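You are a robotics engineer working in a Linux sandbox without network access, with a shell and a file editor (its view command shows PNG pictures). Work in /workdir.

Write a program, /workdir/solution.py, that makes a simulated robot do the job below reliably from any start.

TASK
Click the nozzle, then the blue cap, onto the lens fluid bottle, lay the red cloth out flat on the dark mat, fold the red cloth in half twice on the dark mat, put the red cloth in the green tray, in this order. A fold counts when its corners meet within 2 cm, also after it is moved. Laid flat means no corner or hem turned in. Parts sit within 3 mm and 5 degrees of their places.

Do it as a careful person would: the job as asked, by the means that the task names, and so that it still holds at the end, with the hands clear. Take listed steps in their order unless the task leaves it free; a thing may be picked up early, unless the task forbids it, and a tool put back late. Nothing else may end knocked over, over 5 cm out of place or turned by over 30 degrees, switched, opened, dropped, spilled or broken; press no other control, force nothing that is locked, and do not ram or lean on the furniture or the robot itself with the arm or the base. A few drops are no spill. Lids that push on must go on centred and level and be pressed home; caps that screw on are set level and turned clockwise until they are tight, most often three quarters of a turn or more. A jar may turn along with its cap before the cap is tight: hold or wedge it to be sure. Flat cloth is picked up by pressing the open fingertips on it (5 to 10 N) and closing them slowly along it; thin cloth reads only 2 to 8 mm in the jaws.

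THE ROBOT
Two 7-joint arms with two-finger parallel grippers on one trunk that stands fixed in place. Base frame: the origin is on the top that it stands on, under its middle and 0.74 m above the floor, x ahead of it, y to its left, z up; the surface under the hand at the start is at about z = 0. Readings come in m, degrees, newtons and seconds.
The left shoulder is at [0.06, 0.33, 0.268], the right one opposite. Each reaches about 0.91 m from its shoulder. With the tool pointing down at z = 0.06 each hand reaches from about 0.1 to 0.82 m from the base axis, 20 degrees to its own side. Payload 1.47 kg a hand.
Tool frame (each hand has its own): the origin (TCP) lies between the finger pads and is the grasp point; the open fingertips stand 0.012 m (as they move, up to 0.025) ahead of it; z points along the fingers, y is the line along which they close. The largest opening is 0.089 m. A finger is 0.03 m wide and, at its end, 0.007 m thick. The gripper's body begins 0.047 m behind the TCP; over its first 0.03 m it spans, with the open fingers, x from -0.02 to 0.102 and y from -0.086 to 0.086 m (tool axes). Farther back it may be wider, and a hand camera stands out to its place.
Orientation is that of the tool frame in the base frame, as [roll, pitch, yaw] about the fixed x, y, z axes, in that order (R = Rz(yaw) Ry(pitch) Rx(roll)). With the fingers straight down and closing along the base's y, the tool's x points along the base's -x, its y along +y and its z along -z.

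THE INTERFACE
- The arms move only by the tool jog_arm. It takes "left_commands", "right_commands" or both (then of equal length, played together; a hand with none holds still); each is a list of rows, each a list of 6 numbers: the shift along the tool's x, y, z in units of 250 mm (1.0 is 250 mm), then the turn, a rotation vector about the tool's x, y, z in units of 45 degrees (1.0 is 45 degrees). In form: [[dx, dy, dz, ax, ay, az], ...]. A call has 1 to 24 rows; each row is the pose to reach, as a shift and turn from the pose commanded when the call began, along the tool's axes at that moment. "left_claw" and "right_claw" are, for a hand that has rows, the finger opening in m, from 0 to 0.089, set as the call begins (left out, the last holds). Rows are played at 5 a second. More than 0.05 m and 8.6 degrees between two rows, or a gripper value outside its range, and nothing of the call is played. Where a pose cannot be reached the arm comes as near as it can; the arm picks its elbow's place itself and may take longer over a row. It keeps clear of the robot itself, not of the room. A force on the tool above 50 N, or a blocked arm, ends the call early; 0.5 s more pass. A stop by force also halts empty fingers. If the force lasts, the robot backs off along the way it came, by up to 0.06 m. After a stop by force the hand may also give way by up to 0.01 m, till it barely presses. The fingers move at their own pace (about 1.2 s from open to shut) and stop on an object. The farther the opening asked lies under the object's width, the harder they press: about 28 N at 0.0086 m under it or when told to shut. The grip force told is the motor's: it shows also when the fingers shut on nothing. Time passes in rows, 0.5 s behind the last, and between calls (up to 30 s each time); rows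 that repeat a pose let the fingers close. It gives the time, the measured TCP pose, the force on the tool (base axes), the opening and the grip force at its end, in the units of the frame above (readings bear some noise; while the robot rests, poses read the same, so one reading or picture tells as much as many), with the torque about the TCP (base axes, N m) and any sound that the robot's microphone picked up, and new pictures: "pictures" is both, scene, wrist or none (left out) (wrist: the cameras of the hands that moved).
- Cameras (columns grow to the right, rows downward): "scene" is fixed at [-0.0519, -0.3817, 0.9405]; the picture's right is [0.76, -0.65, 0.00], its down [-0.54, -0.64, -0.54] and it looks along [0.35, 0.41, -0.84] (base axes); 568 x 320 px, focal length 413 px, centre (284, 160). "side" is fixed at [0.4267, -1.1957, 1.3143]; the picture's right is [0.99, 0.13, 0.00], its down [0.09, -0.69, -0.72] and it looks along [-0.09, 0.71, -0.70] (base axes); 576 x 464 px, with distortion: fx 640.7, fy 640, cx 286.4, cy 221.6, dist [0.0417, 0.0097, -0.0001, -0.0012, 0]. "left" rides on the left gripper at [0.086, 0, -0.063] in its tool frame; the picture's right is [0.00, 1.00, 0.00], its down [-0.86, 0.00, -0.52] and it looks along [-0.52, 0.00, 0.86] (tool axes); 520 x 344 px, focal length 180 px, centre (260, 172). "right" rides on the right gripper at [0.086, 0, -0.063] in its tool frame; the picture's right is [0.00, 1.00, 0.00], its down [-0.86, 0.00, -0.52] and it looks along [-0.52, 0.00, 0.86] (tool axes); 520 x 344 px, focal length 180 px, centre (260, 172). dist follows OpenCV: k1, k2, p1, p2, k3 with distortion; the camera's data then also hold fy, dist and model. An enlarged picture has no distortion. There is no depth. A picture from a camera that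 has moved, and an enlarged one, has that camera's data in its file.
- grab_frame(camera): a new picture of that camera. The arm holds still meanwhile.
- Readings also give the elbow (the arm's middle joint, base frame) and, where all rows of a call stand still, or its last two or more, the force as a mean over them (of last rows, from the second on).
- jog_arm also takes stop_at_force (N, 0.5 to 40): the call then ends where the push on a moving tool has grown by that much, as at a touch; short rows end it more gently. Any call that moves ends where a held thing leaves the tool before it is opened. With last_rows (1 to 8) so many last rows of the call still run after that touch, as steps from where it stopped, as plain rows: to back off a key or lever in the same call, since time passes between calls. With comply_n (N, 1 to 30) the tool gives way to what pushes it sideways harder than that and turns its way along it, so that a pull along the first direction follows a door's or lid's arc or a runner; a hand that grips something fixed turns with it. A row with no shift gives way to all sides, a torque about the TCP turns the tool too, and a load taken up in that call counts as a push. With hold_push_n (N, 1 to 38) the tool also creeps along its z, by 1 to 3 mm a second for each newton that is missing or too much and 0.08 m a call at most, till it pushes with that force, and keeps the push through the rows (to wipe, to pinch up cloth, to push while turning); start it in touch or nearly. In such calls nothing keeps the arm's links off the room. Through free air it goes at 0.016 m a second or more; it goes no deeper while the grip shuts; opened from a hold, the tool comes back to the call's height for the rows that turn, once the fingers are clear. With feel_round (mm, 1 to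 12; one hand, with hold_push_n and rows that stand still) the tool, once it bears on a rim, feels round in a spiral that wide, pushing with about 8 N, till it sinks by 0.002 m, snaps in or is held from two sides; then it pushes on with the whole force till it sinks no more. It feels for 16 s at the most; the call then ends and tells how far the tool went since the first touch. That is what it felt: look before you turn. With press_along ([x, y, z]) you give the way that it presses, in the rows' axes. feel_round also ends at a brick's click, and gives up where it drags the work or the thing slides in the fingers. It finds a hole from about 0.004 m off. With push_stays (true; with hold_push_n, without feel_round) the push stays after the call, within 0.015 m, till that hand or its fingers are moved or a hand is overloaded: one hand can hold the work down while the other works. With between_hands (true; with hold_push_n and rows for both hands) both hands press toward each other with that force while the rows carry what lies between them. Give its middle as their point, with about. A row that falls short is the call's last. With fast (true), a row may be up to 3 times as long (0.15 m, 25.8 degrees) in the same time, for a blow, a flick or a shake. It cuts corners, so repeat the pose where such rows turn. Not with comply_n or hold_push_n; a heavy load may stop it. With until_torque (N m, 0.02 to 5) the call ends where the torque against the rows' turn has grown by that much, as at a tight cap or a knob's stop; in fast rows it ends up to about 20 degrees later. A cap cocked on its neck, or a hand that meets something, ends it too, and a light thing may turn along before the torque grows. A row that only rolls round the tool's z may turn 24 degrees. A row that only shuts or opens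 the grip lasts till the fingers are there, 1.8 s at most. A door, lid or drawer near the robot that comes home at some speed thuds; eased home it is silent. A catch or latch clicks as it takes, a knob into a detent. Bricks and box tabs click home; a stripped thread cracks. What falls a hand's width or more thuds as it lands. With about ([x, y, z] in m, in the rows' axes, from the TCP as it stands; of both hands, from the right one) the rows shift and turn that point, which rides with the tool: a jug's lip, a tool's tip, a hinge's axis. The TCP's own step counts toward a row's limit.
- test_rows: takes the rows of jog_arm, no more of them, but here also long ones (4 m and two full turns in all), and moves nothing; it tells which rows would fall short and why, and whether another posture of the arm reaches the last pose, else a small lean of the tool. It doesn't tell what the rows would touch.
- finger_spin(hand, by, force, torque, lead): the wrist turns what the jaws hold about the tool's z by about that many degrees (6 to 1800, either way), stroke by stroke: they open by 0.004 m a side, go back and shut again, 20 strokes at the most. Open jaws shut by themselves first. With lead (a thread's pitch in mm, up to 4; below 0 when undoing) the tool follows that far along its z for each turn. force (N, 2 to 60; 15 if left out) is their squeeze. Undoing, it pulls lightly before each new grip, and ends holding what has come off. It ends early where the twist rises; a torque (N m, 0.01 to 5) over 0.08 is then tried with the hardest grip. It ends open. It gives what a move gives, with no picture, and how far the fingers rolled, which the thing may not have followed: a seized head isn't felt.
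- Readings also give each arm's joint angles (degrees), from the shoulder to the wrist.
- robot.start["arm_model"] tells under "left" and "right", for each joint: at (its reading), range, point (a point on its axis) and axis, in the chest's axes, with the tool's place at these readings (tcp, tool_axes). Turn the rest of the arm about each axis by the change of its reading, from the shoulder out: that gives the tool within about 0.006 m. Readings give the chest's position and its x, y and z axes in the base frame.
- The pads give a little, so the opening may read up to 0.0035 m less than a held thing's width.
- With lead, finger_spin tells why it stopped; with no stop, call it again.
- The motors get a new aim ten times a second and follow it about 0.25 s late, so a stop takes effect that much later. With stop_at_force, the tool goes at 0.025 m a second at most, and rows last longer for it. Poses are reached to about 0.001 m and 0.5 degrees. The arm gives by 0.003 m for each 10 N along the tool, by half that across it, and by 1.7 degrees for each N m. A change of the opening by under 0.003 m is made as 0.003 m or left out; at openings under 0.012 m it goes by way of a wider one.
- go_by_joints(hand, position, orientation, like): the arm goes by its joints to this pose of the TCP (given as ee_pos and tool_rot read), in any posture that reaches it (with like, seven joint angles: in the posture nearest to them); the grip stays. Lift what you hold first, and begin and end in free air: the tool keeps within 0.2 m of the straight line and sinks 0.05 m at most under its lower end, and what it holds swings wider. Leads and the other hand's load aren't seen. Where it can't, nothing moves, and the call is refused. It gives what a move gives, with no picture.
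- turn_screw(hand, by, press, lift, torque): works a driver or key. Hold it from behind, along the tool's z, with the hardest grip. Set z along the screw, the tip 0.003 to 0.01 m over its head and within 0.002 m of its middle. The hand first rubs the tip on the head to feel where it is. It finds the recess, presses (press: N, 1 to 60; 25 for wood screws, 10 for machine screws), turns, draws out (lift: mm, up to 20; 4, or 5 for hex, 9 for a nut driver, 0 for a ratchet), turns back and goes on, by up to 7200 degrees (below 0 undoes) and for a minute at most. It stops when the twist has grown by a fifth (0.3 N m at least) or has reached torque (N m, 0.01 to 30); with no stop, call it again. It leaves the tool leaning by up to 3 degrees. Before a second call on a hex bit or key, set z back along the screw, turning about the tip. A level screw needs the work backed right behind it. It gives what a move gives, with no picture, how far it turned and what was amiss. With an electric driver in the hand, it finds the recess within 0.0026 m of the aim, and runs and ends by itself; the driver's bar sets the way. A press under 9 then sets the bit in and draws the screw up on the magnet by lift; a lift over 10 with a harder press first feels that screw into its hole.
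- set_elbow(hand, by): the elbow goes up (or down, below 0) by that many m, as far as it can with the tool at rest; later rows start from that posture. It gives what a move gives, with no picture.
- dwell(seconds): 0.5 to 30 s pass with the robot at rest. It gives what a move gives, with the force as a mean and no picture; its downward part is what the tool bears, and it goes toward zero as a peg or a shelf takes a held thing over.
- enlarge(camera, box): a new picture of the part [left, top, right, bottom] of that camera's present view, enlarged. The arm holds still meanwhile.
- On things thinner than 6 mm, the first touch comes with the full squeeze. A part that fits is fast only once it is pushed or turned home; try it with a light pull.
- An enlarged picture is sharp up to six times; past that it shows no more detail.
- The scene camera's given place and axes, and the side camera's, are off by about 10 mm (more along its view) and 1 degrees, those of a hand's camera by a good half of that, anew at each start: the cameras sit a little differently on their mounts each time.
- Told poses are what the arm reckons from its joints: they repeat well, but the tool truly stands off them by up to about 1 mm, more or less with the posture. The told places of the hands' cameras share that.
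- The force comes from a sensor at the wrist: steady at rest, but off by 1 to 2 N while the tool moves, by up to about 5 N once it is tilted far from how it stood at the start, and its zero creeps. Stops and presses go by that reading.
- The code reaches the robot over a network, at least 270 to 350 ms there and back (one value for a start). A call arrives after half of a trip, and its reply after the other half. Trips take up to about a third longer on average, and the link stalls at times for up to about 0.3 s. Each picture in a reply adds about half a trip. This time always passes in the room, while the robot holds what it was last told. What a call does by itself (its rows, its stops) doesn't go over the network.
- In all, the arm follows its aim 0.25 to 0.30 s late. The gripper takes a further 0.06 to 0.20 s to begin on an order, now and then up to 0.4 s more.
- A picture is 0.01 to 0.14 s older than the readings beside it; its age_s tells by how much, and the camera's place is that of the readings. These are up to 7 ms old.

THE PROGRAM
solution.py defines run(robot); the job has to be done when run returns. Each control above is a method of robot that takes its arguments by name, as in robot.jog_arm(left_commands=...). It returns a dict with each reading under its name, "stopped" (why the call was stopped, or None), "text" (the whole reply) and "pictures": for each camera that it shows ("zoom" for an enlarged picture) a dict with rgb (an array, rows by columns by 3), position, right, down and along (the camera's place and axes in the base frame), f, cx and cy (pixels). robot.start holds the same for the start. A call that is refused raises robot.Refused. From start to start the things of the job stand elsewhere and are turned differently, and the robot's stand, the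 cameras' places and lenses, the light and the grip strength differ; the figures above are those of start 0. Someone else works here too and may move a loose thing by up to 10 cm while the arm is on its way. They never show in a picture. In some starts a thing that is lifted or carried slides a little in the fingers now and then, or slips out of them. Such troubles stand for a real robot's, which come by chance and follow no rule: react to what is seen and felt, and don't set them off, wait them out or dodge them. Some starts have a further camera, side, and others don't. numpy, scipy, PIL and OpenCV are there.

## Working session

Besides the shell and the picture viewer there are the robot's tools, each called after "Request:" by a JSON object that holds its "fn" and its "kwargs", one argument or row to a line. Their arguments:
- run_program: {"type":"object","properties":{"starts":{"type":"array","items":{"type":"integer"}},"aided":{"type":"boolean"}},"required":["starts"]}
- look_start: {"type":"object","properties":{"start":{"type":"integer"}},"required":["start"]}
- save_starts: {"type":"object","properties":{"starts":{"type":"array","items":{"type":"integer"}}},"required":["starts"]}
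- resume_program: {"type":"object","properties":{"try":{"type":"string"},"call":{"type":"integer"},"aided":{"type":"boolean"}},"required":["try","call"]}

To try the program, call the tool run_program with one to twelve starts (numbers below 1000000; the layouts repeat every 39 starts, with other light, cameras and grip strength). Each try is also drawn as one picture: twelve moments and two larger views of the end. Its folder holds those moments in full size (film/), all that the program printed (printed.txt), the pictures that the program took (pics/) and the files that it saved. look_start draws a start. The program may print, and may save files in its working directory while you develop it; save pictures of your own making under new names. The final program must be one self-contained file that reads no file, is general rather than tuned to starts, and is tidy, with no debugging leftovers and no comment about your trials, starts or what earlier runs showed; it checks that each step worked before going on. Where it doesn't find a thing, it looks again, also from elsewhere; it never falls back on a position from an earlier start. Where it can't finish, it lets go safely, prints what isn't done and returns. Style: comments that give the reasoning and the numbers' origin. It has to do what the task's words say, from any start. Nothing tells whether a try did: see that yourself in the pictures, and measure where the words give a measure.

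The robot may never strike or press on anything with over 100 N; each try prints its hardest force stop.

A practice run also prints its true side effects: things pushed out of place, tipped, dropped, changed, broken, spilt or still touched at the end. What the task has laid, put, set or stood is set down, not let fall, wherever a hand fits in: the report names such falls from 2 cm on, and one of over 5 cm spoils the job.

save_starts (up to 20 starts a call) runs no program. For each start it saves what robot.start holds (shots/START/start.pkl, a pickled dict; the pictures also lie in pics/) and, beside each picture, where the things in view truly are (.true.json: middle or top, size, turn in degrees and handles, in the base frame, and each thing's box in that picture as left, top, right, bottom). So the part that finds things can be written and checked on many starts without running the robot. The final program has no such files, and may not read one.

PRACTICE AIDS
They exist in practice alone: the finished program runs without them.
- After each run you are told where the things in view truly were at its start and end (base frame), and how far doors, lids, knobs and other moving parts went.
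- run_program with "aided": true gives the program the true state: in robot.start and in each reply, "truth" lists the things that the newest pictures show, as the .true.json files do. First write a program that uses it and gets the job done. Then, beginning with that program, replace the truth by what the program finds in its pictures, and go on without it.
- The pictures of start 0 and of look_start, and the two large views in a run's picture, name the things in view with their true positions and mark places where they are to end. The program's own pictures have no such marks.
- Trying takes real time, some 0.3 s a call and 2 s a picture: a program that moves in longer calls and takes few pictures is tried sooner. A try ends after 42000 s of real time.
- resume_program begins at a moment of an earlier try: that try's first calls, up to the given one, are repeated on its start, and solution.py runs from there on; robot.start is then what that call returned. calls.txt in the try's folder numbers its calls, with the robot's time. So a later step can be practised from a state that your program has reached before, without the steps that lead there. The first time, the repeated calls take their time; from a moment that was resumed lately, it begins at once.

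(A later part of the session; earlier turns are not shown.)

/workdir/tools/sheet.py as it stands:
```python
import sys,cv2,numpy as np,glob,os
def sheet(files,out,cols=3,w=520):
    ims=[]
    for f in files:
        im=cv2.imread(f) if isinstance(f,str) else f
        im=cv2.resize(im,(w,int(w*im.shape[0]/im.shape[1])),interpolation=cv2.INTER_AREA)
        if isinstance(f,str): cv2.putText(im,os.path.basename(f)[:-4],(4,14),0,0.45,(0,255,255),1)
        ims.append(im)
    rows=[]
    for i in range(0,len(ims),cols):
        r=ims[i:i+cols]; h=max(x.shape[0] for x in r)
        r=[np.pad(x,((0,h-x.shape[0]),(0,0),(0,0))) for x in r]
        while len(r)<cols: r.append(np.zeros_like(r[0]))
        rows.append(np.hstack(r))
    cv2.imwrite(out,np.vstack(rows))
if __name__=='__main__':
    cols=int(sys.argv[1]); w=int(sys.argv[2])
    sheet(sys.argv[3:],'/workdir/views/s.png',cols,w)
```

```bash
cd /workdir; python3 tools/sheet.py 9 200 $(ls runs/118_start227/pics/*zoom.png | tail -54) ; cp views/s.png views/a.png; python3 tools/sheet.py 9 200 $(ls runs/118_start233/pics/*zoom.png | tail -54); cp views/s.png views/b.png; cat dev/motion.py
```

```text
import collections
import itertools
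import re

import cv2
import numpy as np
from scipy import ndimage, optimize
from scipy.spatial.transform import Rotation

HANDS = ("left", "right")
OTHER = {"left": "right", "right": "left"}
SHOULDER = {"left": np.array([0.06, 0.33, 0.268]), "right": np.array([0.06, -0.33, 0.268])}
ROW_TIME = 0.2      # rows are played at 5 a second
MAX_ROWS = 24       # rows in one call
OPEN = 0.089        # largest opening of the jaws


class Failed(Exception):
    """A step did not work; the message says which."""


class Setback(Exception):
    """A move on the cloth went amiss; the hands are free again, and it can be tried anew."""


def unit(v):
    v = np.asarray(v, float)
    return v / max(np.linalg.norm(v), 1e-12)


def dist(a, b):
    return float(np.linalg.norm(np.subtract(a, b)))


def azimuth(v):
    return float(np.degrees(np.arctan2(v[1], v[0])))


def heading(degrees):
    return np.array([np.cos(np.radians(degrees)), np.sin(np.radians(degrees))])


def left_of(v):
    return np.array([-v[1], v[0]])


def wrap(degrees, period=360.0):
    return (degrees + period / 2) % period - period / 2


class Pose:
    """A pose of the tool: the TCP, the azimuth of the camera's side (yaw), and a lean.

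    The yaw is not wrapped, so it also says which way round the wrist has to turn. The lean is a
    level vector, in degrees, toward which the fingers point away from straight down.
    """

    def __init__(self, xy, z, yaw, lean=(0.0, 0.0)):
        self.p = np.array([xy[0], xy[1], z], float)
        self.yaw = float(yaw)
        self.lean = np.array(lean, float)

    @property
    def xy(self):
        return self.p[:2]

    @property
    def z(self):
        return self.p[2]

    @property
    def R(self):
        tip = Rotation.from_rotvec([self.lean[1], -self.lean[0], 0.0], degrees=True)
        return (tip * Rotation.from_euler("xyz", [180, 0, self.yaw], degrees=True)).as_matrix()

    @staticmethod
    def from_matrix(p, R, yaw_near):
        lean = unit(R[:2, 2]) * np.degrees(np.arccos(np.clip(-R[2, 2], -1, 1)))
        upright = Rotation.from_rotvec([-lean[1], lean[0], 0.0], degrees=True).as_matrix() @ R
        return Pose(p, p[2], yaw_near + wrap(azimuth(upright[:, 0]) - yaw_near), lean)

    def but(self, xy=None, z=None, yaw=None, lean=None):
        return Pose(self.xy if xy is None else xy, self.z if z is None else z,
                    self.yaw if yaw is None else yaw, self.lean if lean is None else lean)

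    def toward(self, other, t):
        p = self.p + (other.p - self.p) * t
        return Pose(p, p[2], self.yaw + (other.yaw - self.yaw) * t,
                    self.lean + (other.lean - self.lean) * t)


def arm_azimuth(hand, xy):
    return azimuth(np.asarray(xy)[:2] - SHOULDER[hand][:2])


def arm_radius(hand, xy):
    return dist(np.asarray(xy)[:2], SHOULDER[hand][:2])


def wrist_yaw(hand, xy, yaw, period=360.0):
    """The equal of this yaw that leaves the last joint nearest the middle of its range."""
    middle = arm_azimuth(hand, xy)
    return middle + wrap(yaw - middle, period)


def stretch(hand, pose):
    """Distance from shoulder to wrist centre (arm model: 0.247 m up the tool, 0.076 m inward)."""
    along = pose.R[:, 2]
    flange = pose.p - 0.247 * along - SHOULDER[hand]
    return float(np.linalg.norm(flange - 0.076 * unit(flange - along * (flange @ along))))


def within_reach(hand, pose):
    """The pose, leant outward or inward as far as the arm needs.

    By the arm model the wrist can be 0.135 to 0.649 m from the shoulder; these limits leave some bend.
    """
    outward = heading(arm_azimuth(hand, pose.xy)) * (1 if stretch(hand, pose) > 0.4 else -1)
    for lean in range(0, 70, 2):
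        leant = pose.but(lean=pose.lean + outward * lean)
        if 0.155 < stretch(hand, leant) < 0.62:
            break
    return leant


class Arms:
    """The robot's two arms, moved in base coordinates."""

    def __init__(self, robot):
        self.robot = robot
        self.reading = robot.start
        self.aim = {hand: self.measured(hand) for hand in HANDS}
        self.pushed = set()
        self.snaps = 0

    def note(self, reply):
        if "left_ee_pos" in reply:
            self.reading = reply
            self.snaps += reply["text"].count("snap")
        return reply

    def measured(self, hand):
        p = np.array(self.reading[hand + "_ee_pos"], float)
        R = Rotation.from_euler("xyz", self.reading[hand + "_tool_rot"], degrees=True).as_matrix()
        # The last joint tells which turn the wrist is on; the two arms are mirror images.
        joint = self.reading[hand + "_joint angles"][6]
        return Pose.from_matrix(p, R, arm_azimuth(hand, p) + (joint if hand == "left" else -joint))

    def opening(self, hand):
        return self.reading[hand + "_grip_width"]

    def force(self, hand):
        return np.array(self.reading[hand + "_contact_force"], float)

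    def rows(self, hand, poses):
        p, R = self.aim[hand].p, self.aim[hand].R
        return [[*map(float, R.T @ (pose.p - p) / 0.25),
                 *map(float, Rotation.from_matrix(R.T @ pose.R).as_rotvec(degrees=True) / 45)]
                for pose in poses]

    def play(self, paths, claw=None, **options):
        """Play equally long lists of poses, one a row. True if they were all reached."""
        first = 0
        while first < len(next(iter(paths.values()))):
            call = dict(options)
            for hand, path in paths.items():
                call[hand + "_commands"] = self.rows(hand, path[first:first + MAX_ROWS])
                if claw is not None and first == 0:
                    call[hand + "_claw"] = float(claw)
            reply = self.note(self.robot.jog_arm(**call))
            cut = bool(reply["stopped"]) or "out of reach" in reply["text"]
            for hand, path in paths.items():
                # A held push leaves the commanded pose deeper than the tool, by an untold amount;
                # the two agree again once the tool has been moved into free air.
                last = path[first:first + MAX_ROWS][-1]
                if "hold_push_n" in options:
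                    self.pushed.add(hand)
                    last = self.measured(hand)
                elif hand in self.pushed and last.z > self.aim[hand].z + 0.01:
                    self.pushed.remove(hand)
                    last = self.measured(hand)
                self.aim[hand] = self.measured(hand) if cut else last
            # The robot also tells of a lost thing when fingers merely come off one; the grips are checked afterwards.
            lost = re.search(r"row (\d+) [^:]*: the held thing left", reply["text"])
            if lost:
                rest = {hand: path[first + int(lost[1]) - 1:] for hand, path in paths.items()}
                lead = self.paths({hand: path[0] for hand, path in rest.items()}, 0.15, 30)
                return self.play({hand: lead[hand] + rest[hand][1:] for hand in paths}, **options)
            if cut:
                return False
            first += MAX_ROWS
        return True

    def paths(self, goals, speed, turn):
        """Rows that go through poses (a pose or a list for each hand) in straight lines, the hands in step."""
        paths = {hand: [self.aim[hand]] for hand in goals}
        for leg in zip(*(goal if isinstance(goal, list) else [goal] for goal in goals.values())):
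            starts = [path[-1] for path in paths.values()]
            seconds = max(max(dist(a.p, b.p) / speed, (abs(a.yaw - b.yaw) + dist(a.lean, b.lean)) / turn)
                          for a, b in zip(starts, leg))
            count = max(1, int(np.ceil(seconds / ROW_TIME)))
            for path, a, b in zip(paths.values(), starts, leg):
                path += [a.toward(b, step / count) for step in range(1, count + 1)]
        return {hand: path[1:] for hand, path in paths.items()}

    def move(self, goals, speed=0.22, turn=40.0, rest=0, **options):
        """Go through poses at so many m and degrees a second, and rest for so many rows."""
        return self.play({hand: path + path[-1:] * rest for hand, path in self.paths(goals, speed, turn).items()}, **options)

    def can_go(self, goals):
        """Whether the robot, by its own reckoning, could go through these poses from here."""
        reply = self.robot.test_rows(**{hand + "_commands": self.rows(hand, path) for hand, path in goals.items()})
        LOG("TEST", reply["text"][:230])  #DEV
        return "would fall short" not in reply["text"]

    def swing(self, hand, pose):
        """Go through free air by the joints, to the posture with the elbow straight up.

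        Left to themselves over many moves, the elbows wander outward until they meet a wall.
        """
        side = 1 if hand == "right" else -1
        bearing, radius = arm_azimuth(hand, pose.xy), arm_radius(hand, pose.xy)
        # Shoulder, elbow and wrist pitch need only be rough; these hold for a hand held high.
        like = [side * bearing, 170 * (radius - 0.47), 0, 195 - 190 * radius, 0, 75, side * (bearing - pose.yaw)]
        turn = Rotation.from_matrix(pose.R).as_euler("xyz", degrees=True)
        reply = self.note(self.robot.go_by_joints(hand=hand, position=pose.p.tolist(), orientation=turn.tolist(),
                                                  like=[float(angle) for angle in like]))
        self.aim[hand] = self.measured(hand)
        self.pushed.discard(hand)
        return not reply["stopped"]

    def stay(self, hands, rows=1, **options):
        return self.play({hand: [self.aim[hand]] * rows for hand in hands}, **options)
```

View /workdir/runs/118_start224/film/11_750s.png

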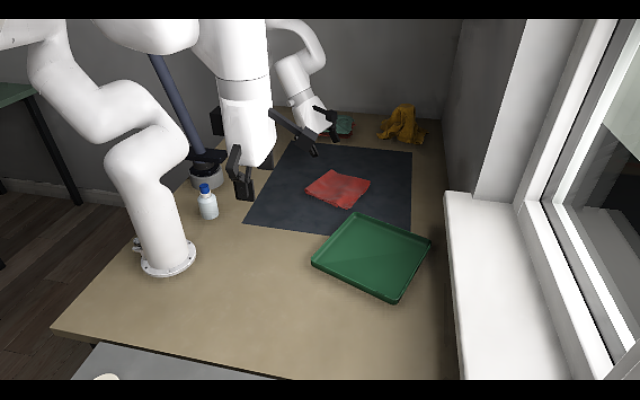

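View /workdir/views/a.png

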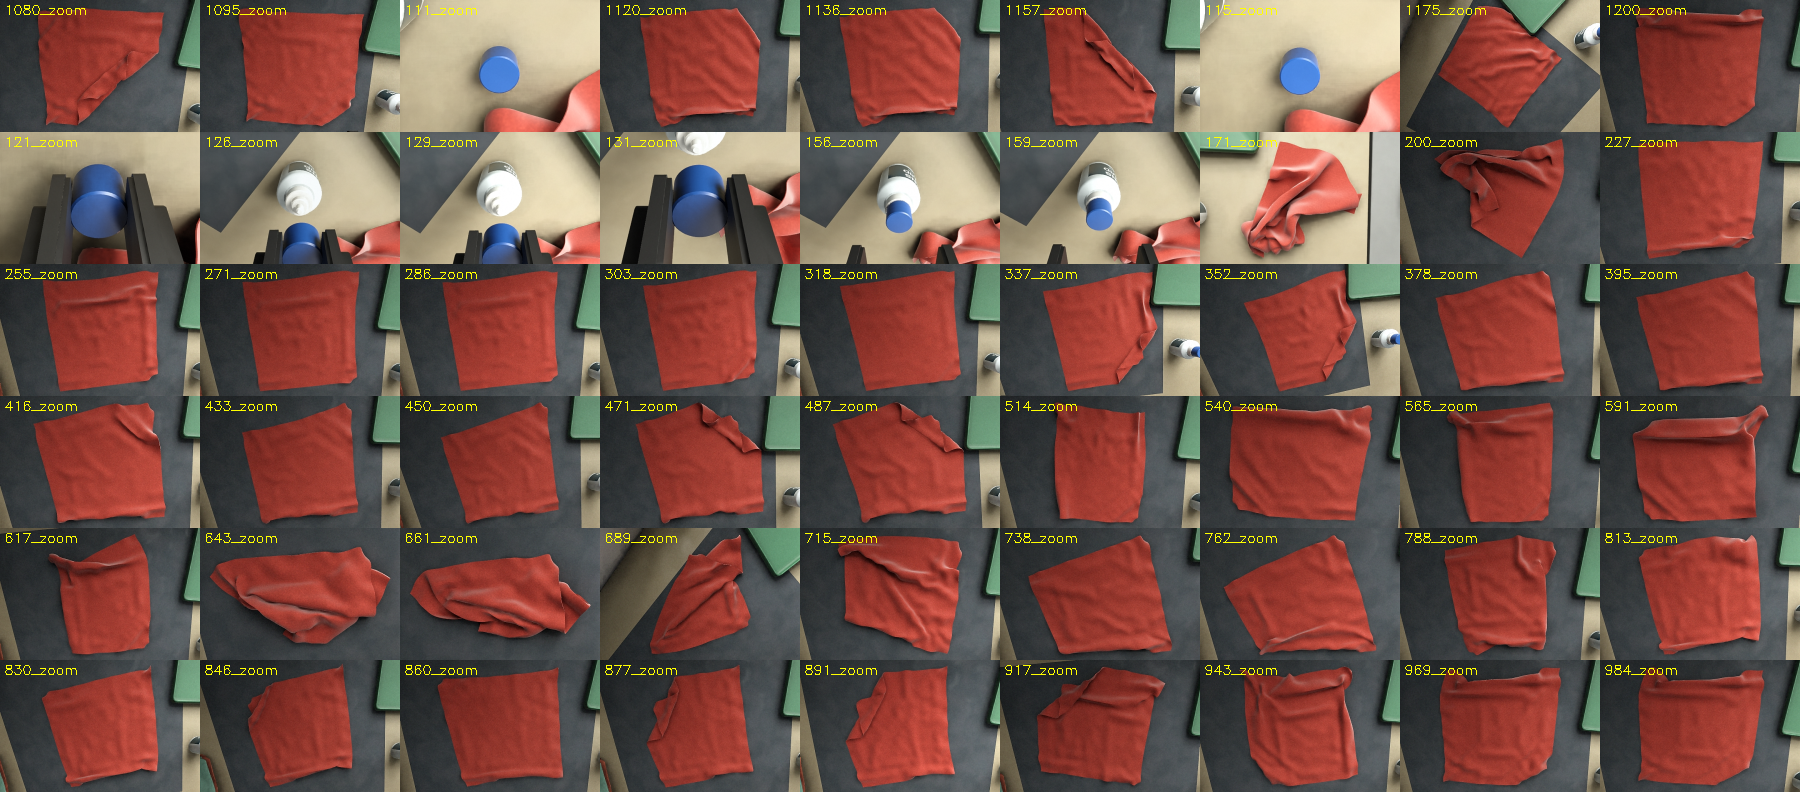

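View /workdir/views/b.png

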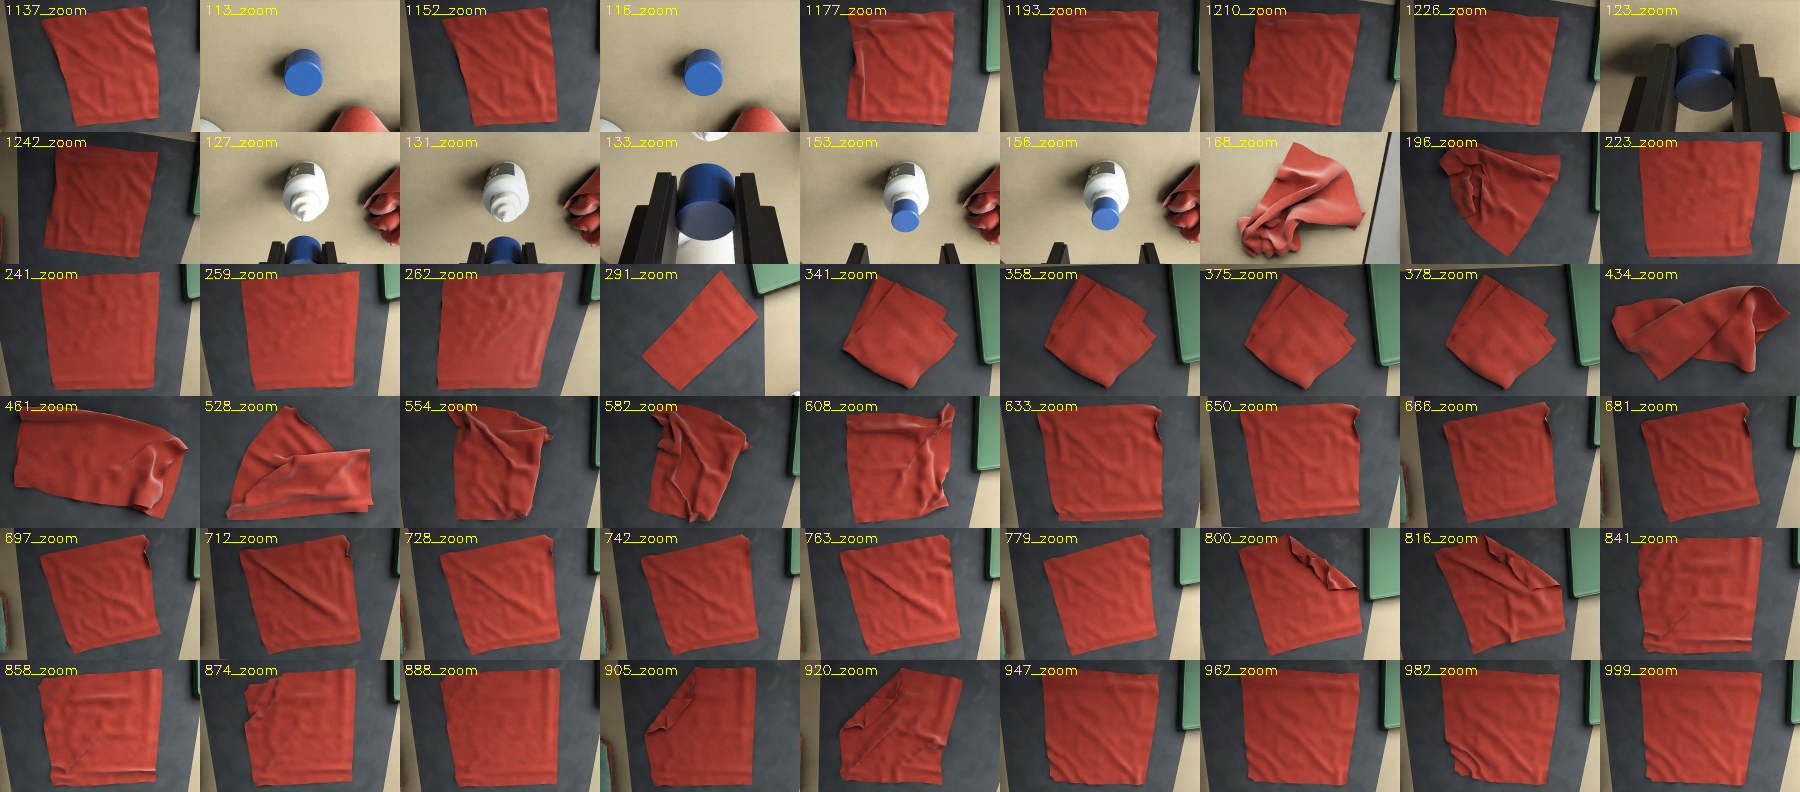

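```bash
cd /workdir; cat /tmp/t.py | head -40; cat dev/clothsee.py
```

```text
import sys,pickle,re,types; sys.path.insert(0,'/workdir')
import numpy as np, solution as S
# dry run of the changed routines on stored views
for run in ('117_start93','117_start97'):
    log=open(f'/workdir/runs/{run}/log.txt').read(); r=S.Room()
    l=[l for l in log.split('\n') if l.startswith('CALIB')][-1]; mid=np.array(re.findall(r'\[([^\]]*)\]',l)[0].split(),float); r.mat=S.Rectangle(mid,0,(.45,.5))
    l=[l for l in log.split('\n') if l.startswith('TRAY')][0]; r.tray=S.Rectangle(np.array(re.findall(r'\[([^\]]*)\]',l)[0].split(),float),float(l.split(']')[1].split()[0]),(.222,.222))
    r.things['bottle']=np.array([.17,-.15])
    b=types.SimpleNamespace(room=r,parking={'left':S.Pose((0.26,max(0.48,mid[1]+0.36)),0.28,10),'right':S.Pose((0.33,-0.38),0.3,0)})
    f=S.Flattener(b)
    for d in pickle.load(open(f'/workdir/runs/{run}/data.pkl','rb')):
        if d['tag']!='lifted': continue
        sh=S.find_cloth(S.Picture(d['pic'],d['mount']),r.mat,d['mid'],0.26); f.view=lambda:sh
        class Go(Exception): pass
        def over(p): raise Go({h:q.xy.round(3) for h,q in p.items()})
        f.get_over=over; old=S.Flattener.sweep; seen=[]
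        f.sweep=lambda *a:(seen.append([x.round(3) for x in a[:3]]),old(f,*a))[1]
        C=np.array(d['truth']['own_corners'])[:,:2]; near=min(C,key=lambda c:S.dist(c,sh.middle))
        try: f.pull_out(near); print(run,d['n'],'none',len(seen))
        except Go as g: print(run,d['n'],len(seen),seen[-1],'place',f.place)

SIDE = 0.29     # the cloth is a square of this side as it lies,
TAUT = 0.296    # and of this with its ripples pulled out
DIAGONAL = SIDE * np.sqrt(2)


class Tip:
    """A point where the cloth's outline turns outward sharply."""

    def __init__(self, shape, index):
        line, count = shape.line, len(shape.line)
        self.index = index
        fits = []
        for way in (1, -1):
            arm = line[(index + way * np.arange(3, 15)) % count]
            middle = arm.mean(axis=0)
            axis = np.linalg.svd(arm - middle)[2][0]
            fits.append((middle, axis * np.sign(axis @ (arm[-1] - arm[0]))))
        (p, a), (q, b) = fits
        self.arms = (a, b)
        self.angle = float(np.degrees(np.arccos(np.clip(a @ b, -1, 1))))
        self.inward = unit(a + b + 0.01 * left_of(a - b))
        self.xy = line[index]
        apex = p + a * np.linalg.lstsq(np.c_[a, -b], q - p, rcond=None)[0][0]
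        if dist(apex, self.xy) < 0.005:
            self.xy = apex
        # The odds of a true corner lying flat fall with the sheen and with the angle's distance from
        # a right one (a logistic fit on tips whose kind was known).
        odds = np.exp(-2.7 - min(abs(self.angle - 88), 40) / 19) / (self.sheen(shape) + 0.005)
        self.chance = odds / (1 + odds)
        self.square = 72 < self.angle < 108 and self.chance > 0.3
        self.turned_in = 0.0    # how much of each hem is folded away, if this is a dog-eared corner

    def sheen(self, shape):
        """How pale the rim is near the tip: a fold shines where it turns down, a hem doesn't."""
        near = (self.index + np.arange(-14, 15)) % len(shape.line)
        inward = np.array([unit(left_of(shape.line[(k + 2) % len(shape.line)] - shape.line[k - 2])) for k in near])
        # Cuts across the outline, from 4 mm outside to 10 mm inside.
        rgb = shape.plan.sample(shape.line[near, None] + np.linspace(-0.004, 0.01, 15)[:, None] * inward[:, None]) + 1
        pale = rgb[..., 1:].mean(axis=-1)
        rim = pale[:, 3:10].max(axis=1) - np.maximum(pale[:, 0], pale[:, -3:].mean(axis=1))
        body = (pale / rgb[..., 0])[:, 7:]
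        return np.maximum(rim, 0).mean() / np.median(rgb[:, -4:, 0]) + np.clip(body - np.percentile(body, 20), 0, 1).mean()


class Shape:
    """The cloth as one picture shows it from above."""

    def __init__(self, plan, mask):
        self.plan, self.mask = plan, mask
        self.area = mask.sum() * plan.step ** 2
        self.middle = plan.place(np.argwhere(mask).mean(axis=0)[::-1])
        raw = ndimage.gaussian_filter1d(plan.place(outline(mask)), 1.2, axis=0, mode="wrap")
        if cv2.contourArea(raw.astype(np.float32), oriented=True) < 0:
            raw = raw[::-1]
        raw = np.vstack([raw, raw[:1]])
        run = np.r_[0, np.cumsum(np.linalg.norm(np.diff(raw, axis=0), axis=1))]
        # The outline runs counterclockwise with a point every 2 mm.
        self.line = np.stack([np.interp(np.arange(0, run[-1], 0.002), run, raw[:, k]) for k in (0, 1)], axis=1)
        ahead, behind = np.roll(self.line, -7, axis=0) - self.line, self.line - np.roll(self.line, 7, axis=0)
        turn = np.degrees(np.arctan2(behind[:, 0] * ahead[:, 1] - behind[:, 1] * ahead[:, 0],
                                     np.sum(behind * ahead, axis=1)))
        peaks = (turn > 35) & (turn == ndimage.maximum_filter1d(turn, 15, mode="wrap"))
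        self.tips = [Tip(self, index) for index in np.flatnonzero(peaks)]
        self.whole = not (cv2.dilate(mask.astype(np.uint8), disc(4)) & ~plan.seen).any()
        self.corners = self.fit_corners()
        self.sides = np.linalg.norm(np.roll(self.corners, -1, axis=0) - self.corners, axis=1)
        self.missing = np.array([-self.depth(corner) for corner in self.corners])
        # A dog-ear cuts 10 mm or more off its corner and blunts it to about 128 degrees; wavy hems alone stay under 116.
        self.angles = np.array([self.corner_angle(corner) for corner in self.corners])
        self.ears = (self.angles > 116) & (self.missing > 0.008)
        self.outermost = self.line[np.argmax(self.line @ (self.corners - self.middle).T, axis=0)]
        self.diagonals = np.linalg.norm(self.outermost[:2] - self.outermost[2:], axis=1)
        self.hems = np.linalg.norm(np.roll(self.outermost, -1, axis=0) - self.outermost, axis=1)
        self.heights = np.zeros(4)      # of the corners; it takes a second picture to tell them
        self.box = np.sort(Rectangle.around(self.line).size)
        # Whether the cloth lies folded: here only if it is, roughly, a strip.
        self.layered = 0.11 < self.box[0] < 0.19 and 0.25 < self.box[1] < 0.33 and self.area > 0.8 * self.box.prod()

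    def fit_corners(self):
        """Counterclockwise corners of the four straight lines that follow the outline best."""
        box = Rectangle.around(self.line).corners()
        corners = box
        for _ in range(2):
            along = np.roll(corners, -1, axis=0) - corners
            length = np.maximum(np.linalg.norm(along, axis=1), 1e-6)
            offset = self.line[:, None] - corners
            share = np.sum(offset * along, axis=2) / length ** 2
            away = np.abs(offset[..., 0] * along[:, 1] - offset[..., 1] * along[:, 0]) / length
            fits = []
            for side in range(4):
                points = self.line[(away.argmin(axis=1) == side) & (np.abs(share[:, side] - 0.5) < 0.4)]
                if len(points) < 10:
                    return box
                fits.append(cv2.fitLine((points * 1000).astype(np.float32), cv2.DIST_HUBER, 1.0, 0.01, 0.01)[:, 0])
            corners = np.array([(a[2:] + a[:2] * np.linalg.lstsq(np.c_[a[:2], -b[:2]], b[2:] - a[2:], rcond=None)[0][0])
                                for a, b in zip(np.roll(fits, 1, axis=0), fits)], float) / 1000
            if np.abs(corners - box).max() > 0.05:
                return box
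        return corners

    def corner_angle(self, corner):
        """The sharpest angle that the outline makes near a corner, over 24 mm to either side."""
        ahead, behind = np.roll(self.line, -12, axis=0) - self.line, np.roll(self.line, 12, axis=0) - self.line
        angles = np.degrees(np.arctan2(ahead[:, 0] * behind[:, 1] - ahead[:, 1] * behind[:, 0], np.sum(ahead * behind, axis=1)))
        away = np.linalg.norm(self.line - corner, axis=1)
        return float(np.min(angles[away < away.min() + 0.03] % 360))

    def corner_tip(self, k):
        """A corner of the open cloth as a tip; one that is turned in is put where it should be."""
        tip = Tip(self, np.argmin(np.linalg.norm(self.line - self.corners[k], axis=1)))
        tip.k = "c%d" % k  #DEV
        if not tip.square or self.ears[k]:
            tip.angle, tip.square, tip.chance = 90.0, True, min(tip.chance, 0.3)
            tip.arms = tuple(unit(self.corners[(k + step) % 4] - self.corners[k]) for step in (1, -1))
        if self.ears[k]:
            tip.xy, tip.turned_in = self.corners[k], min(self.missing[k] * np.sqrt(2), 0.045)
        return tip

    def is_strip(self, slack):
        """Whether the cloth is folded once, neatly. Corners 2 cm apart make the strip 1 cm wider or longer."""
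        return 0.143 - slack < self.box[0] < 0.1575 + slack and 0.282 - slack < self.box[1] < 0.3105 + slack

    def is_packet(self, slack):
        """Whether the cloth is folded twice, neatly.

        A layer that is off sticks out and leaves a corner of the box around the packet bare: by about
        11 mm when the cloth's corners are 2 cm apart.
        """
        bare = -min(map(self.depth, Rectangle.around(self.line).corners()))
        return 0.1455 - slack < self.box[0] and self.box[1] < 0.158 + slack and bare < 0.0075 + slack

    def follow(self, tip, way):
        """Indices of the outline's points from a tip on, counterclockwise (way 1) or clockwise (-1)."""
        return (tip.index + way * np.arange(150)) % len(self.line)

    def straight_run(self, tip, way):
        """How far from a tip the outline stays within 8 mm of a straight line."""
        points = self.line[self.follow(tip, way)] - tip.xy
        bent = (k for k in range(10, 150) if np.abs(points[:k] @ left_of(unit(points[k]))).max() > 0.008)
        return float(np.linalg.norm(points[next(bent, -1)]))

    def lane(self, side, share):
        """The ends of a line right across the cloth, from the opposite side to a place along this one."""
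        a, b, c, d = np.roll(self.corners, -side, axis=0)
        return d + (c - d) * share, a + (b - a) * share

    def side_middle(self, side):
        """The middle of a side's own length. What the side falls short by lies in its ripples."""
        a, b = np.roll(self.outermost, -side, axis=0)[:2]
        way = unit(b - a)
        ripples = [self.roughness(end + left_of(way) * 0.012 + unit(other - end) * 0.012, (a + b) / 2 + left_of(way) * 0.012) ** 2
                   for end, other in ((a, b), (b, a))]
        return (a + b) / 2 + way * max(TAUT - dist(a, b), 0) / 2 * (ripples[1] - ripples[0]) / (sum(ripples) + 1e-6)

    def middle_line(self, side):
        """The ends of the line that halves the cloth, from the opposite side to this one."""
        start, end = self.side_middle(side + 2), self.side_middle(side)
        return [start + unit(end - start) * run for run in self.span(start, end)]

    def span(self, start, end):
        """How far from `start` toward `end` the cloth begins and ends, in a band 4 mm wide."""
        way, offsets = unit(end - start), self.line - start
        runs = (offsets @ way)[np.abs(offsets @ left_of(way)) < 0.002]
        return (runs.min(), runs.max()) if len(runs) else (0.0, 0.0)

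    def roughness(self, start, end):
        """How much the cloth's shading varies along a line; ridges and loose hems raise it."""
        light = np.log(self.plan.sample(np.linspace(start, end, 30)[None])[0, :, 0] + 5)
        return float(np.abs(np.diff(ndimage.gaussian_filter1d(light, 1))).sum())

    def depth(self, xy):
        """How far inside the outline a point lies (below 0: outside)."""
        return cv2.pointPolygonTest((self.line * 1000).astype(np.float32), tuple(np.asarray(xy) * 1000.0), True) / 1000


def find_cloth(picture, mat, around, reach, step=0.001, z=0.002):
    """The largest red patch near a place, or None. Other clothes lie left of the mat and don't count."""
    plan = Plan(picture, np.asarray(around) - reach, np.asarray(around) + reach, step, z)
    rgb = cv2.GaussianBlur(plan.rgb, (0, 0), 0.7)
    red = redness(rgb) * plan.seen
    patches = blobs(cv2.morphologyEx((red > 0.2).astype(np.uint8), cv2.MORPH_OPEN, disc(2)))
    core = next((patch for patch in itertools.islice(patches, 3)
                 if np.all(plan.place(np.argwhere(patch).mean(axis=0)[::-1]) < mat.middle + 0.28)), None)
    if core is None or core.sum() * step ** 2 < 0.004:
        return None
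    mask = red > 0.5 * np.median(red[core])
    # Where the cloth slopes away from the camera it shines pale pink, while the table is yellowish.
    r, g, b = np.moveaxis(rgb, -1, 0)
    pink = (r - g - np.abs(g - b) > 0.06 * r) & (g > 1.2 * np.median(g[core])) & plan.seen
    mask |= pink & (ndimage.distance_transform_edt(~mask) * step < 0.008)
    mask = cv2.morphologyEx(mask.astype(np.uint8), cv2.MORPH_CLOSE, disc(2))
    return Shape(plan, ndimage.binary_fill_holes(next(m for m in blobs(mask) if (m & core).any())))
```

```bash
cd /workdir; cat dev/cloth.py
```

```text
# The cloth bends in lengths of about 15 mm. Fingers set this far apart raise a sharp ridge even when
# they stand 7 mm off; from 50 mm a piece may wedge flat across the jaws, and at 34 mm none rises.
RIDGE = 0.043


def midpoint(poses):
    return np.mean([pose.xy for pose in poses.values()], axis=0)


def bearing(poses):
    """Azimuth of the line from the right hand to the left; for one hand, that of the ridge in its jaws."""
    if len(poses) == 1:
        return 45 + wrap(next(iter(poses.values())).yaw - 45, 180)
    return azimuth(poses["left"].xy - poses["right"].xy)


def width(poses):
    return dist(poses["left"].xy, poses["right"].xy)


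def carried(poses, middle, z, turn=0.0, wider=0.0):
    """Two hands moved as one body: turned about their middle, which goes to a new place."""
    spin = np.array([heading(turn), left_of(heading(turn))]).T
    offsets = {hand: spin @ (pose.xy - midpoint(poses)) for hand, pose in poses.items()}
    return {hand: Pose(middle + offsets[hand] + unit(offsets[hand]) * wider / 2, z, pose.yaw + turn, spin @ pose.lean)
            for hand, pose in poses.items()}


def tipped(pose, lean, height):
    """The hand leant further about its fingertips, which go to this height."""
    leant = pose.but(lean=pose.lean + lean)
    p = np.array([*(pose.p + FINGERTIP * pose.R[:, 2])[:2], height]) - FINGERTIP * leant.R[:, 2]
    return leant.but(xy=p, z=p[2])


def upright(poses):
    """The hands stood up straight over their fingertips."""
    return {hand: pose.but(xy=pose.xy + FINGERTIP * pose.R[:2, 2], lean=(0, 0)) for hand, pose in poses.items()}


def swung(grips, middle, height, turn=0.0, tilt=0.0, slope=0.0):
    """Hands that took hold of a ridge on the table, moved as one body by the middle of their fingertips.

    The ridge slopes down toward its right end, tilts back about its level line and turns about the vertical.
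    """
    line, pivot = bearing(grips), np.append(midpoint(upright(grips)), 0)
    R = Rotation.from_euler("z", line + turn, degrees=True) * Rotation.from_euler("zyx", [-line, -slope, tilt], degrees=True)
    return {hand: Pose.from_matrix(np.append(middle, height) + R.apply(pose.p - pivot), R.as_matrix() @ pose.R, pose.yaw + turn)
            for hand, pose in grips.items()}


def eased(poses):
    """The poses, leant as far as the arms need to reach them and to keep clear of each other."""
    poses = {hand: within_reach(hand, pose) for hand, pose in poses.items()}
    if len(poses) < 2:
        return poses
    # It is the wrist of the arm that is stretched out the more that can keep back.
    hand = "right" if arm_radius("right", poses["right"].xy) > arm_radius("left", poses["left"].xy) - 0.15 else "left"
    pose, other = poses[hand], body(OTHER[hand], poses[OTHER[hand]])
    way = heading(arm_azimuth(hand, pose.xy) + (25 if hand == "right" else -10))
    for lean in range(0, 25, 3):
        leant = tipped(pose, way * lean, pose.z + FINGERTIP * pose.R[2, 2])
        if gap(other, body(hand, leant)) > (0.008 if hand == "right" else 0.025):
            break
    return {**poses, hand: leant}


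def above(poses):
    """Where hands come to their grips and leave them: high over them, and close hands 6 cm farther apart."""
    if len(poses) == 2:
        return eased(carried(poses, midpoint(poses), CLEAR, wider=np.clip(0.27 - width(poses), 0, 0.06)))
    return {hand: within_reach(hand, pose.but(z=CLEAR)) for hand, pose in poses.items()}


def by_hand(steps):
    """A list of steps, each with a pose for every hand at work, as a list of poses for each hand."""
    steps = [eased(step) for step in steps]
    return {hand: [step[hand] for step in steps] for hand in steps[0]}


def strain(poses):
    """A small cost for leaning and for wrists far from the middle of their range, in m of room."""
    return sum(np.linalg.norm(pose.lean) / 5000 + abs(pose.yaw - arm_azimuth(hand, pose.xy)) / 100000
               for hand, pose in poses.items())


class ClothWork:
    """What all work on the cloth needs: seeing it, pinching it and letting it go."""

    def __init__(self, bench):
        self.bench, self.room = bench, bench.room
        self.trail = []

    def view(self, tag=""):
        """The cloth's shape, from above and enlarged."""
        bench, mat = self.bench, self.room.mat
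        around = self.room.things["cloth"]
        for turn in (20, -25, 70, 0):
            hand = "right" if around[1] < mat.middle[1] - 0.24 else "left"
            yaw = arm_azimuth(hand, around) + (turn if hand == "left" else -turn)
            picture = bench.look(hand, around, 0.42, yaw)
            shape = find_cloth(picture, mat, around, 0.4, 0.002)
            if shape is None:
                around = mat.middle if hand == "right" else mat.middle - (0.1, 0.45)
                continue
            around = self.room.things["cloth"] = shape.middle
            if shape.whole:
                break
        if shape is None:
            raise Failed("the red cloth is nowhere in sight")
        picture = bench.close_up(hand, picture, at_height(shape.line, 0.002))
        shape = find_cloth(picture, mat, shape.middle, 0.26) or shape
        label(self, shape, picture, hand, tag)  #DEV
        return shape

    def hover(self, poses):
        """Bring the hands over their grips, first the one with the freer way; a hand with none waits aside."""
        bench, over = self.bench, above(poses)

        def room(hand):
            return gap(body(hand, over[hand]), body(OTHER[hand], bench.aim[OTHER[hand]]))

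        for hand in HANDS:
            if hand not in poses or (len(poses) == 2 and max(map(room, HANDS)) < 0.08):
                bench.park(hand)
        if not all(bench.go(hand, over[hand]) for hand in sorted(over, key=room, reverse=True)):
            raise Setback("a hand could not get over the cloth")

    def set_on(self, poses, opening, thickness=0.012):
        """Set the fingertips, opened so far, on the cloth."""
        low = {hand: pose.but(z=0.05) for hand, pose in poses.items()}
        self.bench.move(low, claw=opening, rest=1)
        if self.shortfall(low) > 0.008:
            self.withdraw(poses)
            raise Setback("a hand could not get down to the cloth")
        for hand, pose in poses.items():
            self.bench.touch(hand, pose, thickness)
        self.trail = [{hand: self.bench.aim[hand].but(z=0.05) for hand in HANDS}]

    def shortfall(self, poses):
        return max(dist(self.bench.aim[hand].p, pose.p) for hand, pose in poses.items())

    def carry(self, steps, **options):
        """Take the held cloth through these steps. If the arms can't, it goes back the way it came and is let go."""
        self.bench.move(by_hand(steps), **options)
        off = [self.shortfall(eased(step)) for step in steps]
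        if off[-1] < 0.012:
            self.trail += steps
            return
        back = [{hand: step[hand] for hand in steps[0]} for step in self.trail + steps[:int(np.argmin(off))]][::-1]
        self.bench.move(by_hand(back), speed=0.12)
        self.unpinch(list(steps[0]))
        raise Setback("the arms could not go all the way with the cloth")

    def nip(self, poses, opening, push, rows):
        """Set the open fingertips on the cloth, press for so many rows, and shut them; returns the hands that hold it."""
        self.set_on(poses, opening)
        if rows:
            self.bench.stay(poses, rows, hold_push_n=push)
        self.bench.stay(poses, 2, hold_push_n=push, claw=0.0055)
        return self.shut(poses)

    def pinch(self, poses, layered=False):
        """Pinch up the cloth under each hand; returns the hands that hold it.

        A hand that gets nothing tries once more: wider, firmer and a little farther in. Where the
        cloth lies in layers, a hand tries until it has the top one alone; a firm push favours that.
        """
        held = self.nip(poses, 0.045, 6, 0)
        empty = {hand: pose.but(xy=pose.xy + 0.007 * unit(self.room.things["cloth"] - pose.xy))
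                 for hand, pose in poses.items() if hand not in held}
        if empty:
            self.nip(empty, 0.06, 9, 2)
        for _ in range(4 * layered):
            thick = {hand: pose for hand, pose in poses.items() if not self.holds_one_layer(hand)}
            if thick:
                self.let_out(thick, opening=0.049)
                self.nip(thick, 0.045, 12, 3)
        return self.holding(poses)

    def draw_in(self, poses, push, steps=3, start=RIDGE, stop=0.0055):
        """Close the fingers in steps along the cloth, under a push that has built up before."""
        for opening in np.linspace(start, stop, steps + 1)[1:]:
            self.bench.move({hand: pose.but(z=self.bench.aim[hand].z) for hand, pose in poses.items()},
                            rest=1, hold_push_n=push, claw=opening)

    def shut(self, hands):
        self.bench.stay(hands, claw=0.0)
        self.bench.shift(hands, up=0.02, speed=0.1, rest=1)
        LOG("PINCH", [(h, self.bench.opening(h), self.bench.reading[h + "_grasp_force"]) for h in hands])  #DEV
        return self.holding(hands)

    def holding(self, hands):
        # One layer of cloth reads about 1 mm in the jaws.
        return [hand for hand in hands if self.bench.opening(hand) > 0.0006]

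    def holds_one_layer(self, hand):
        return 0.0006 < self.bench.opening(hand) < 1.12 * self.room.ridge

    def holds_layers(self, hand):
        # Squeezed hard, a ridge of two layers may read only a tenth more than that of one.
        return self.bench.opening(hand) > 1.07 * self.room.ridge

    def let_out(self, hands, way=(0.0, 0.0), opening=0.055):
        """Open under a light push, the rear finger standing still: that draws the ridge out flat again."""
        bench, goals = self.bench, {}
        bench.move({hand: bench.aim[hand].but(z=FINGERTIP + 0.005) for hand in hands}, speed=0.1, stop_at_force=10)
        bench.stay(hands, 2, hold_push_n=5)
        for hand in hands:
            pose = bench.aim[hand]
            jaws = heading(pose.yaw + 90)
            goals[hand] = pose.but(xy=pose.xy + jaws * 0.45 * opening * np.clip(1.6 * jaws @ way, -1, 1))
        bench.move(goals, speed=0.03, rest=2, claw=opening, hold_push_n=5)

    def unpinch(self, hands, way=(0.0, 0.0)):
        self.let_out(hands, way)
        self.withdraw(hands)

    def withdraw(self, hands):
        self.bench.shift(hands, up=0.04, speed=0.1)
        self.bench.move(above({hand: self.bench.aim[hand] for hand in hands}), claw=OPEN)

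    def grip_room(self, poses):
        """The least room that the hands have at these grips and on their way down; a hand with none waits aside."""
        waiting = self.bench.parking
        room = self.room.margin({**waiting, **poses})
        return min(room, self.room.margin({**waiting, **above(poses)}) + 0.005) if room > -0.01 else room

    def on_rim(self, pose):
        """Whether fingers that stand here, opened for the widest pinch, would come down on the tray's rim."""
        spots = np.mgrid[-0.015:0.016:0.015, -0.038:0.039:0.0095].reshape(2, -1).T @ pose.R[:2, :2].T
        outside = self.room.tray.outside(pose.xy + FINGERTIP * pose.R[:2, 2] + spots)
        return outside.min() < 0.003 and outside.max() > -0.008

    def path_room(self, steps):
        """The least room that the hands, and the cloth that hangs between them, have along a path."""
        room = []
        for step in steps:
            line = np.linspace(step["left"].xy, step["right"].xy, 12)
            near = np.linalg.norm(line - self.room.things["bottle"], axis=1).min()
            room += [self.room.margin(eased(step)), near - 0.05 if step["left"].z < 0.35 else 1]
        return min(room)
```

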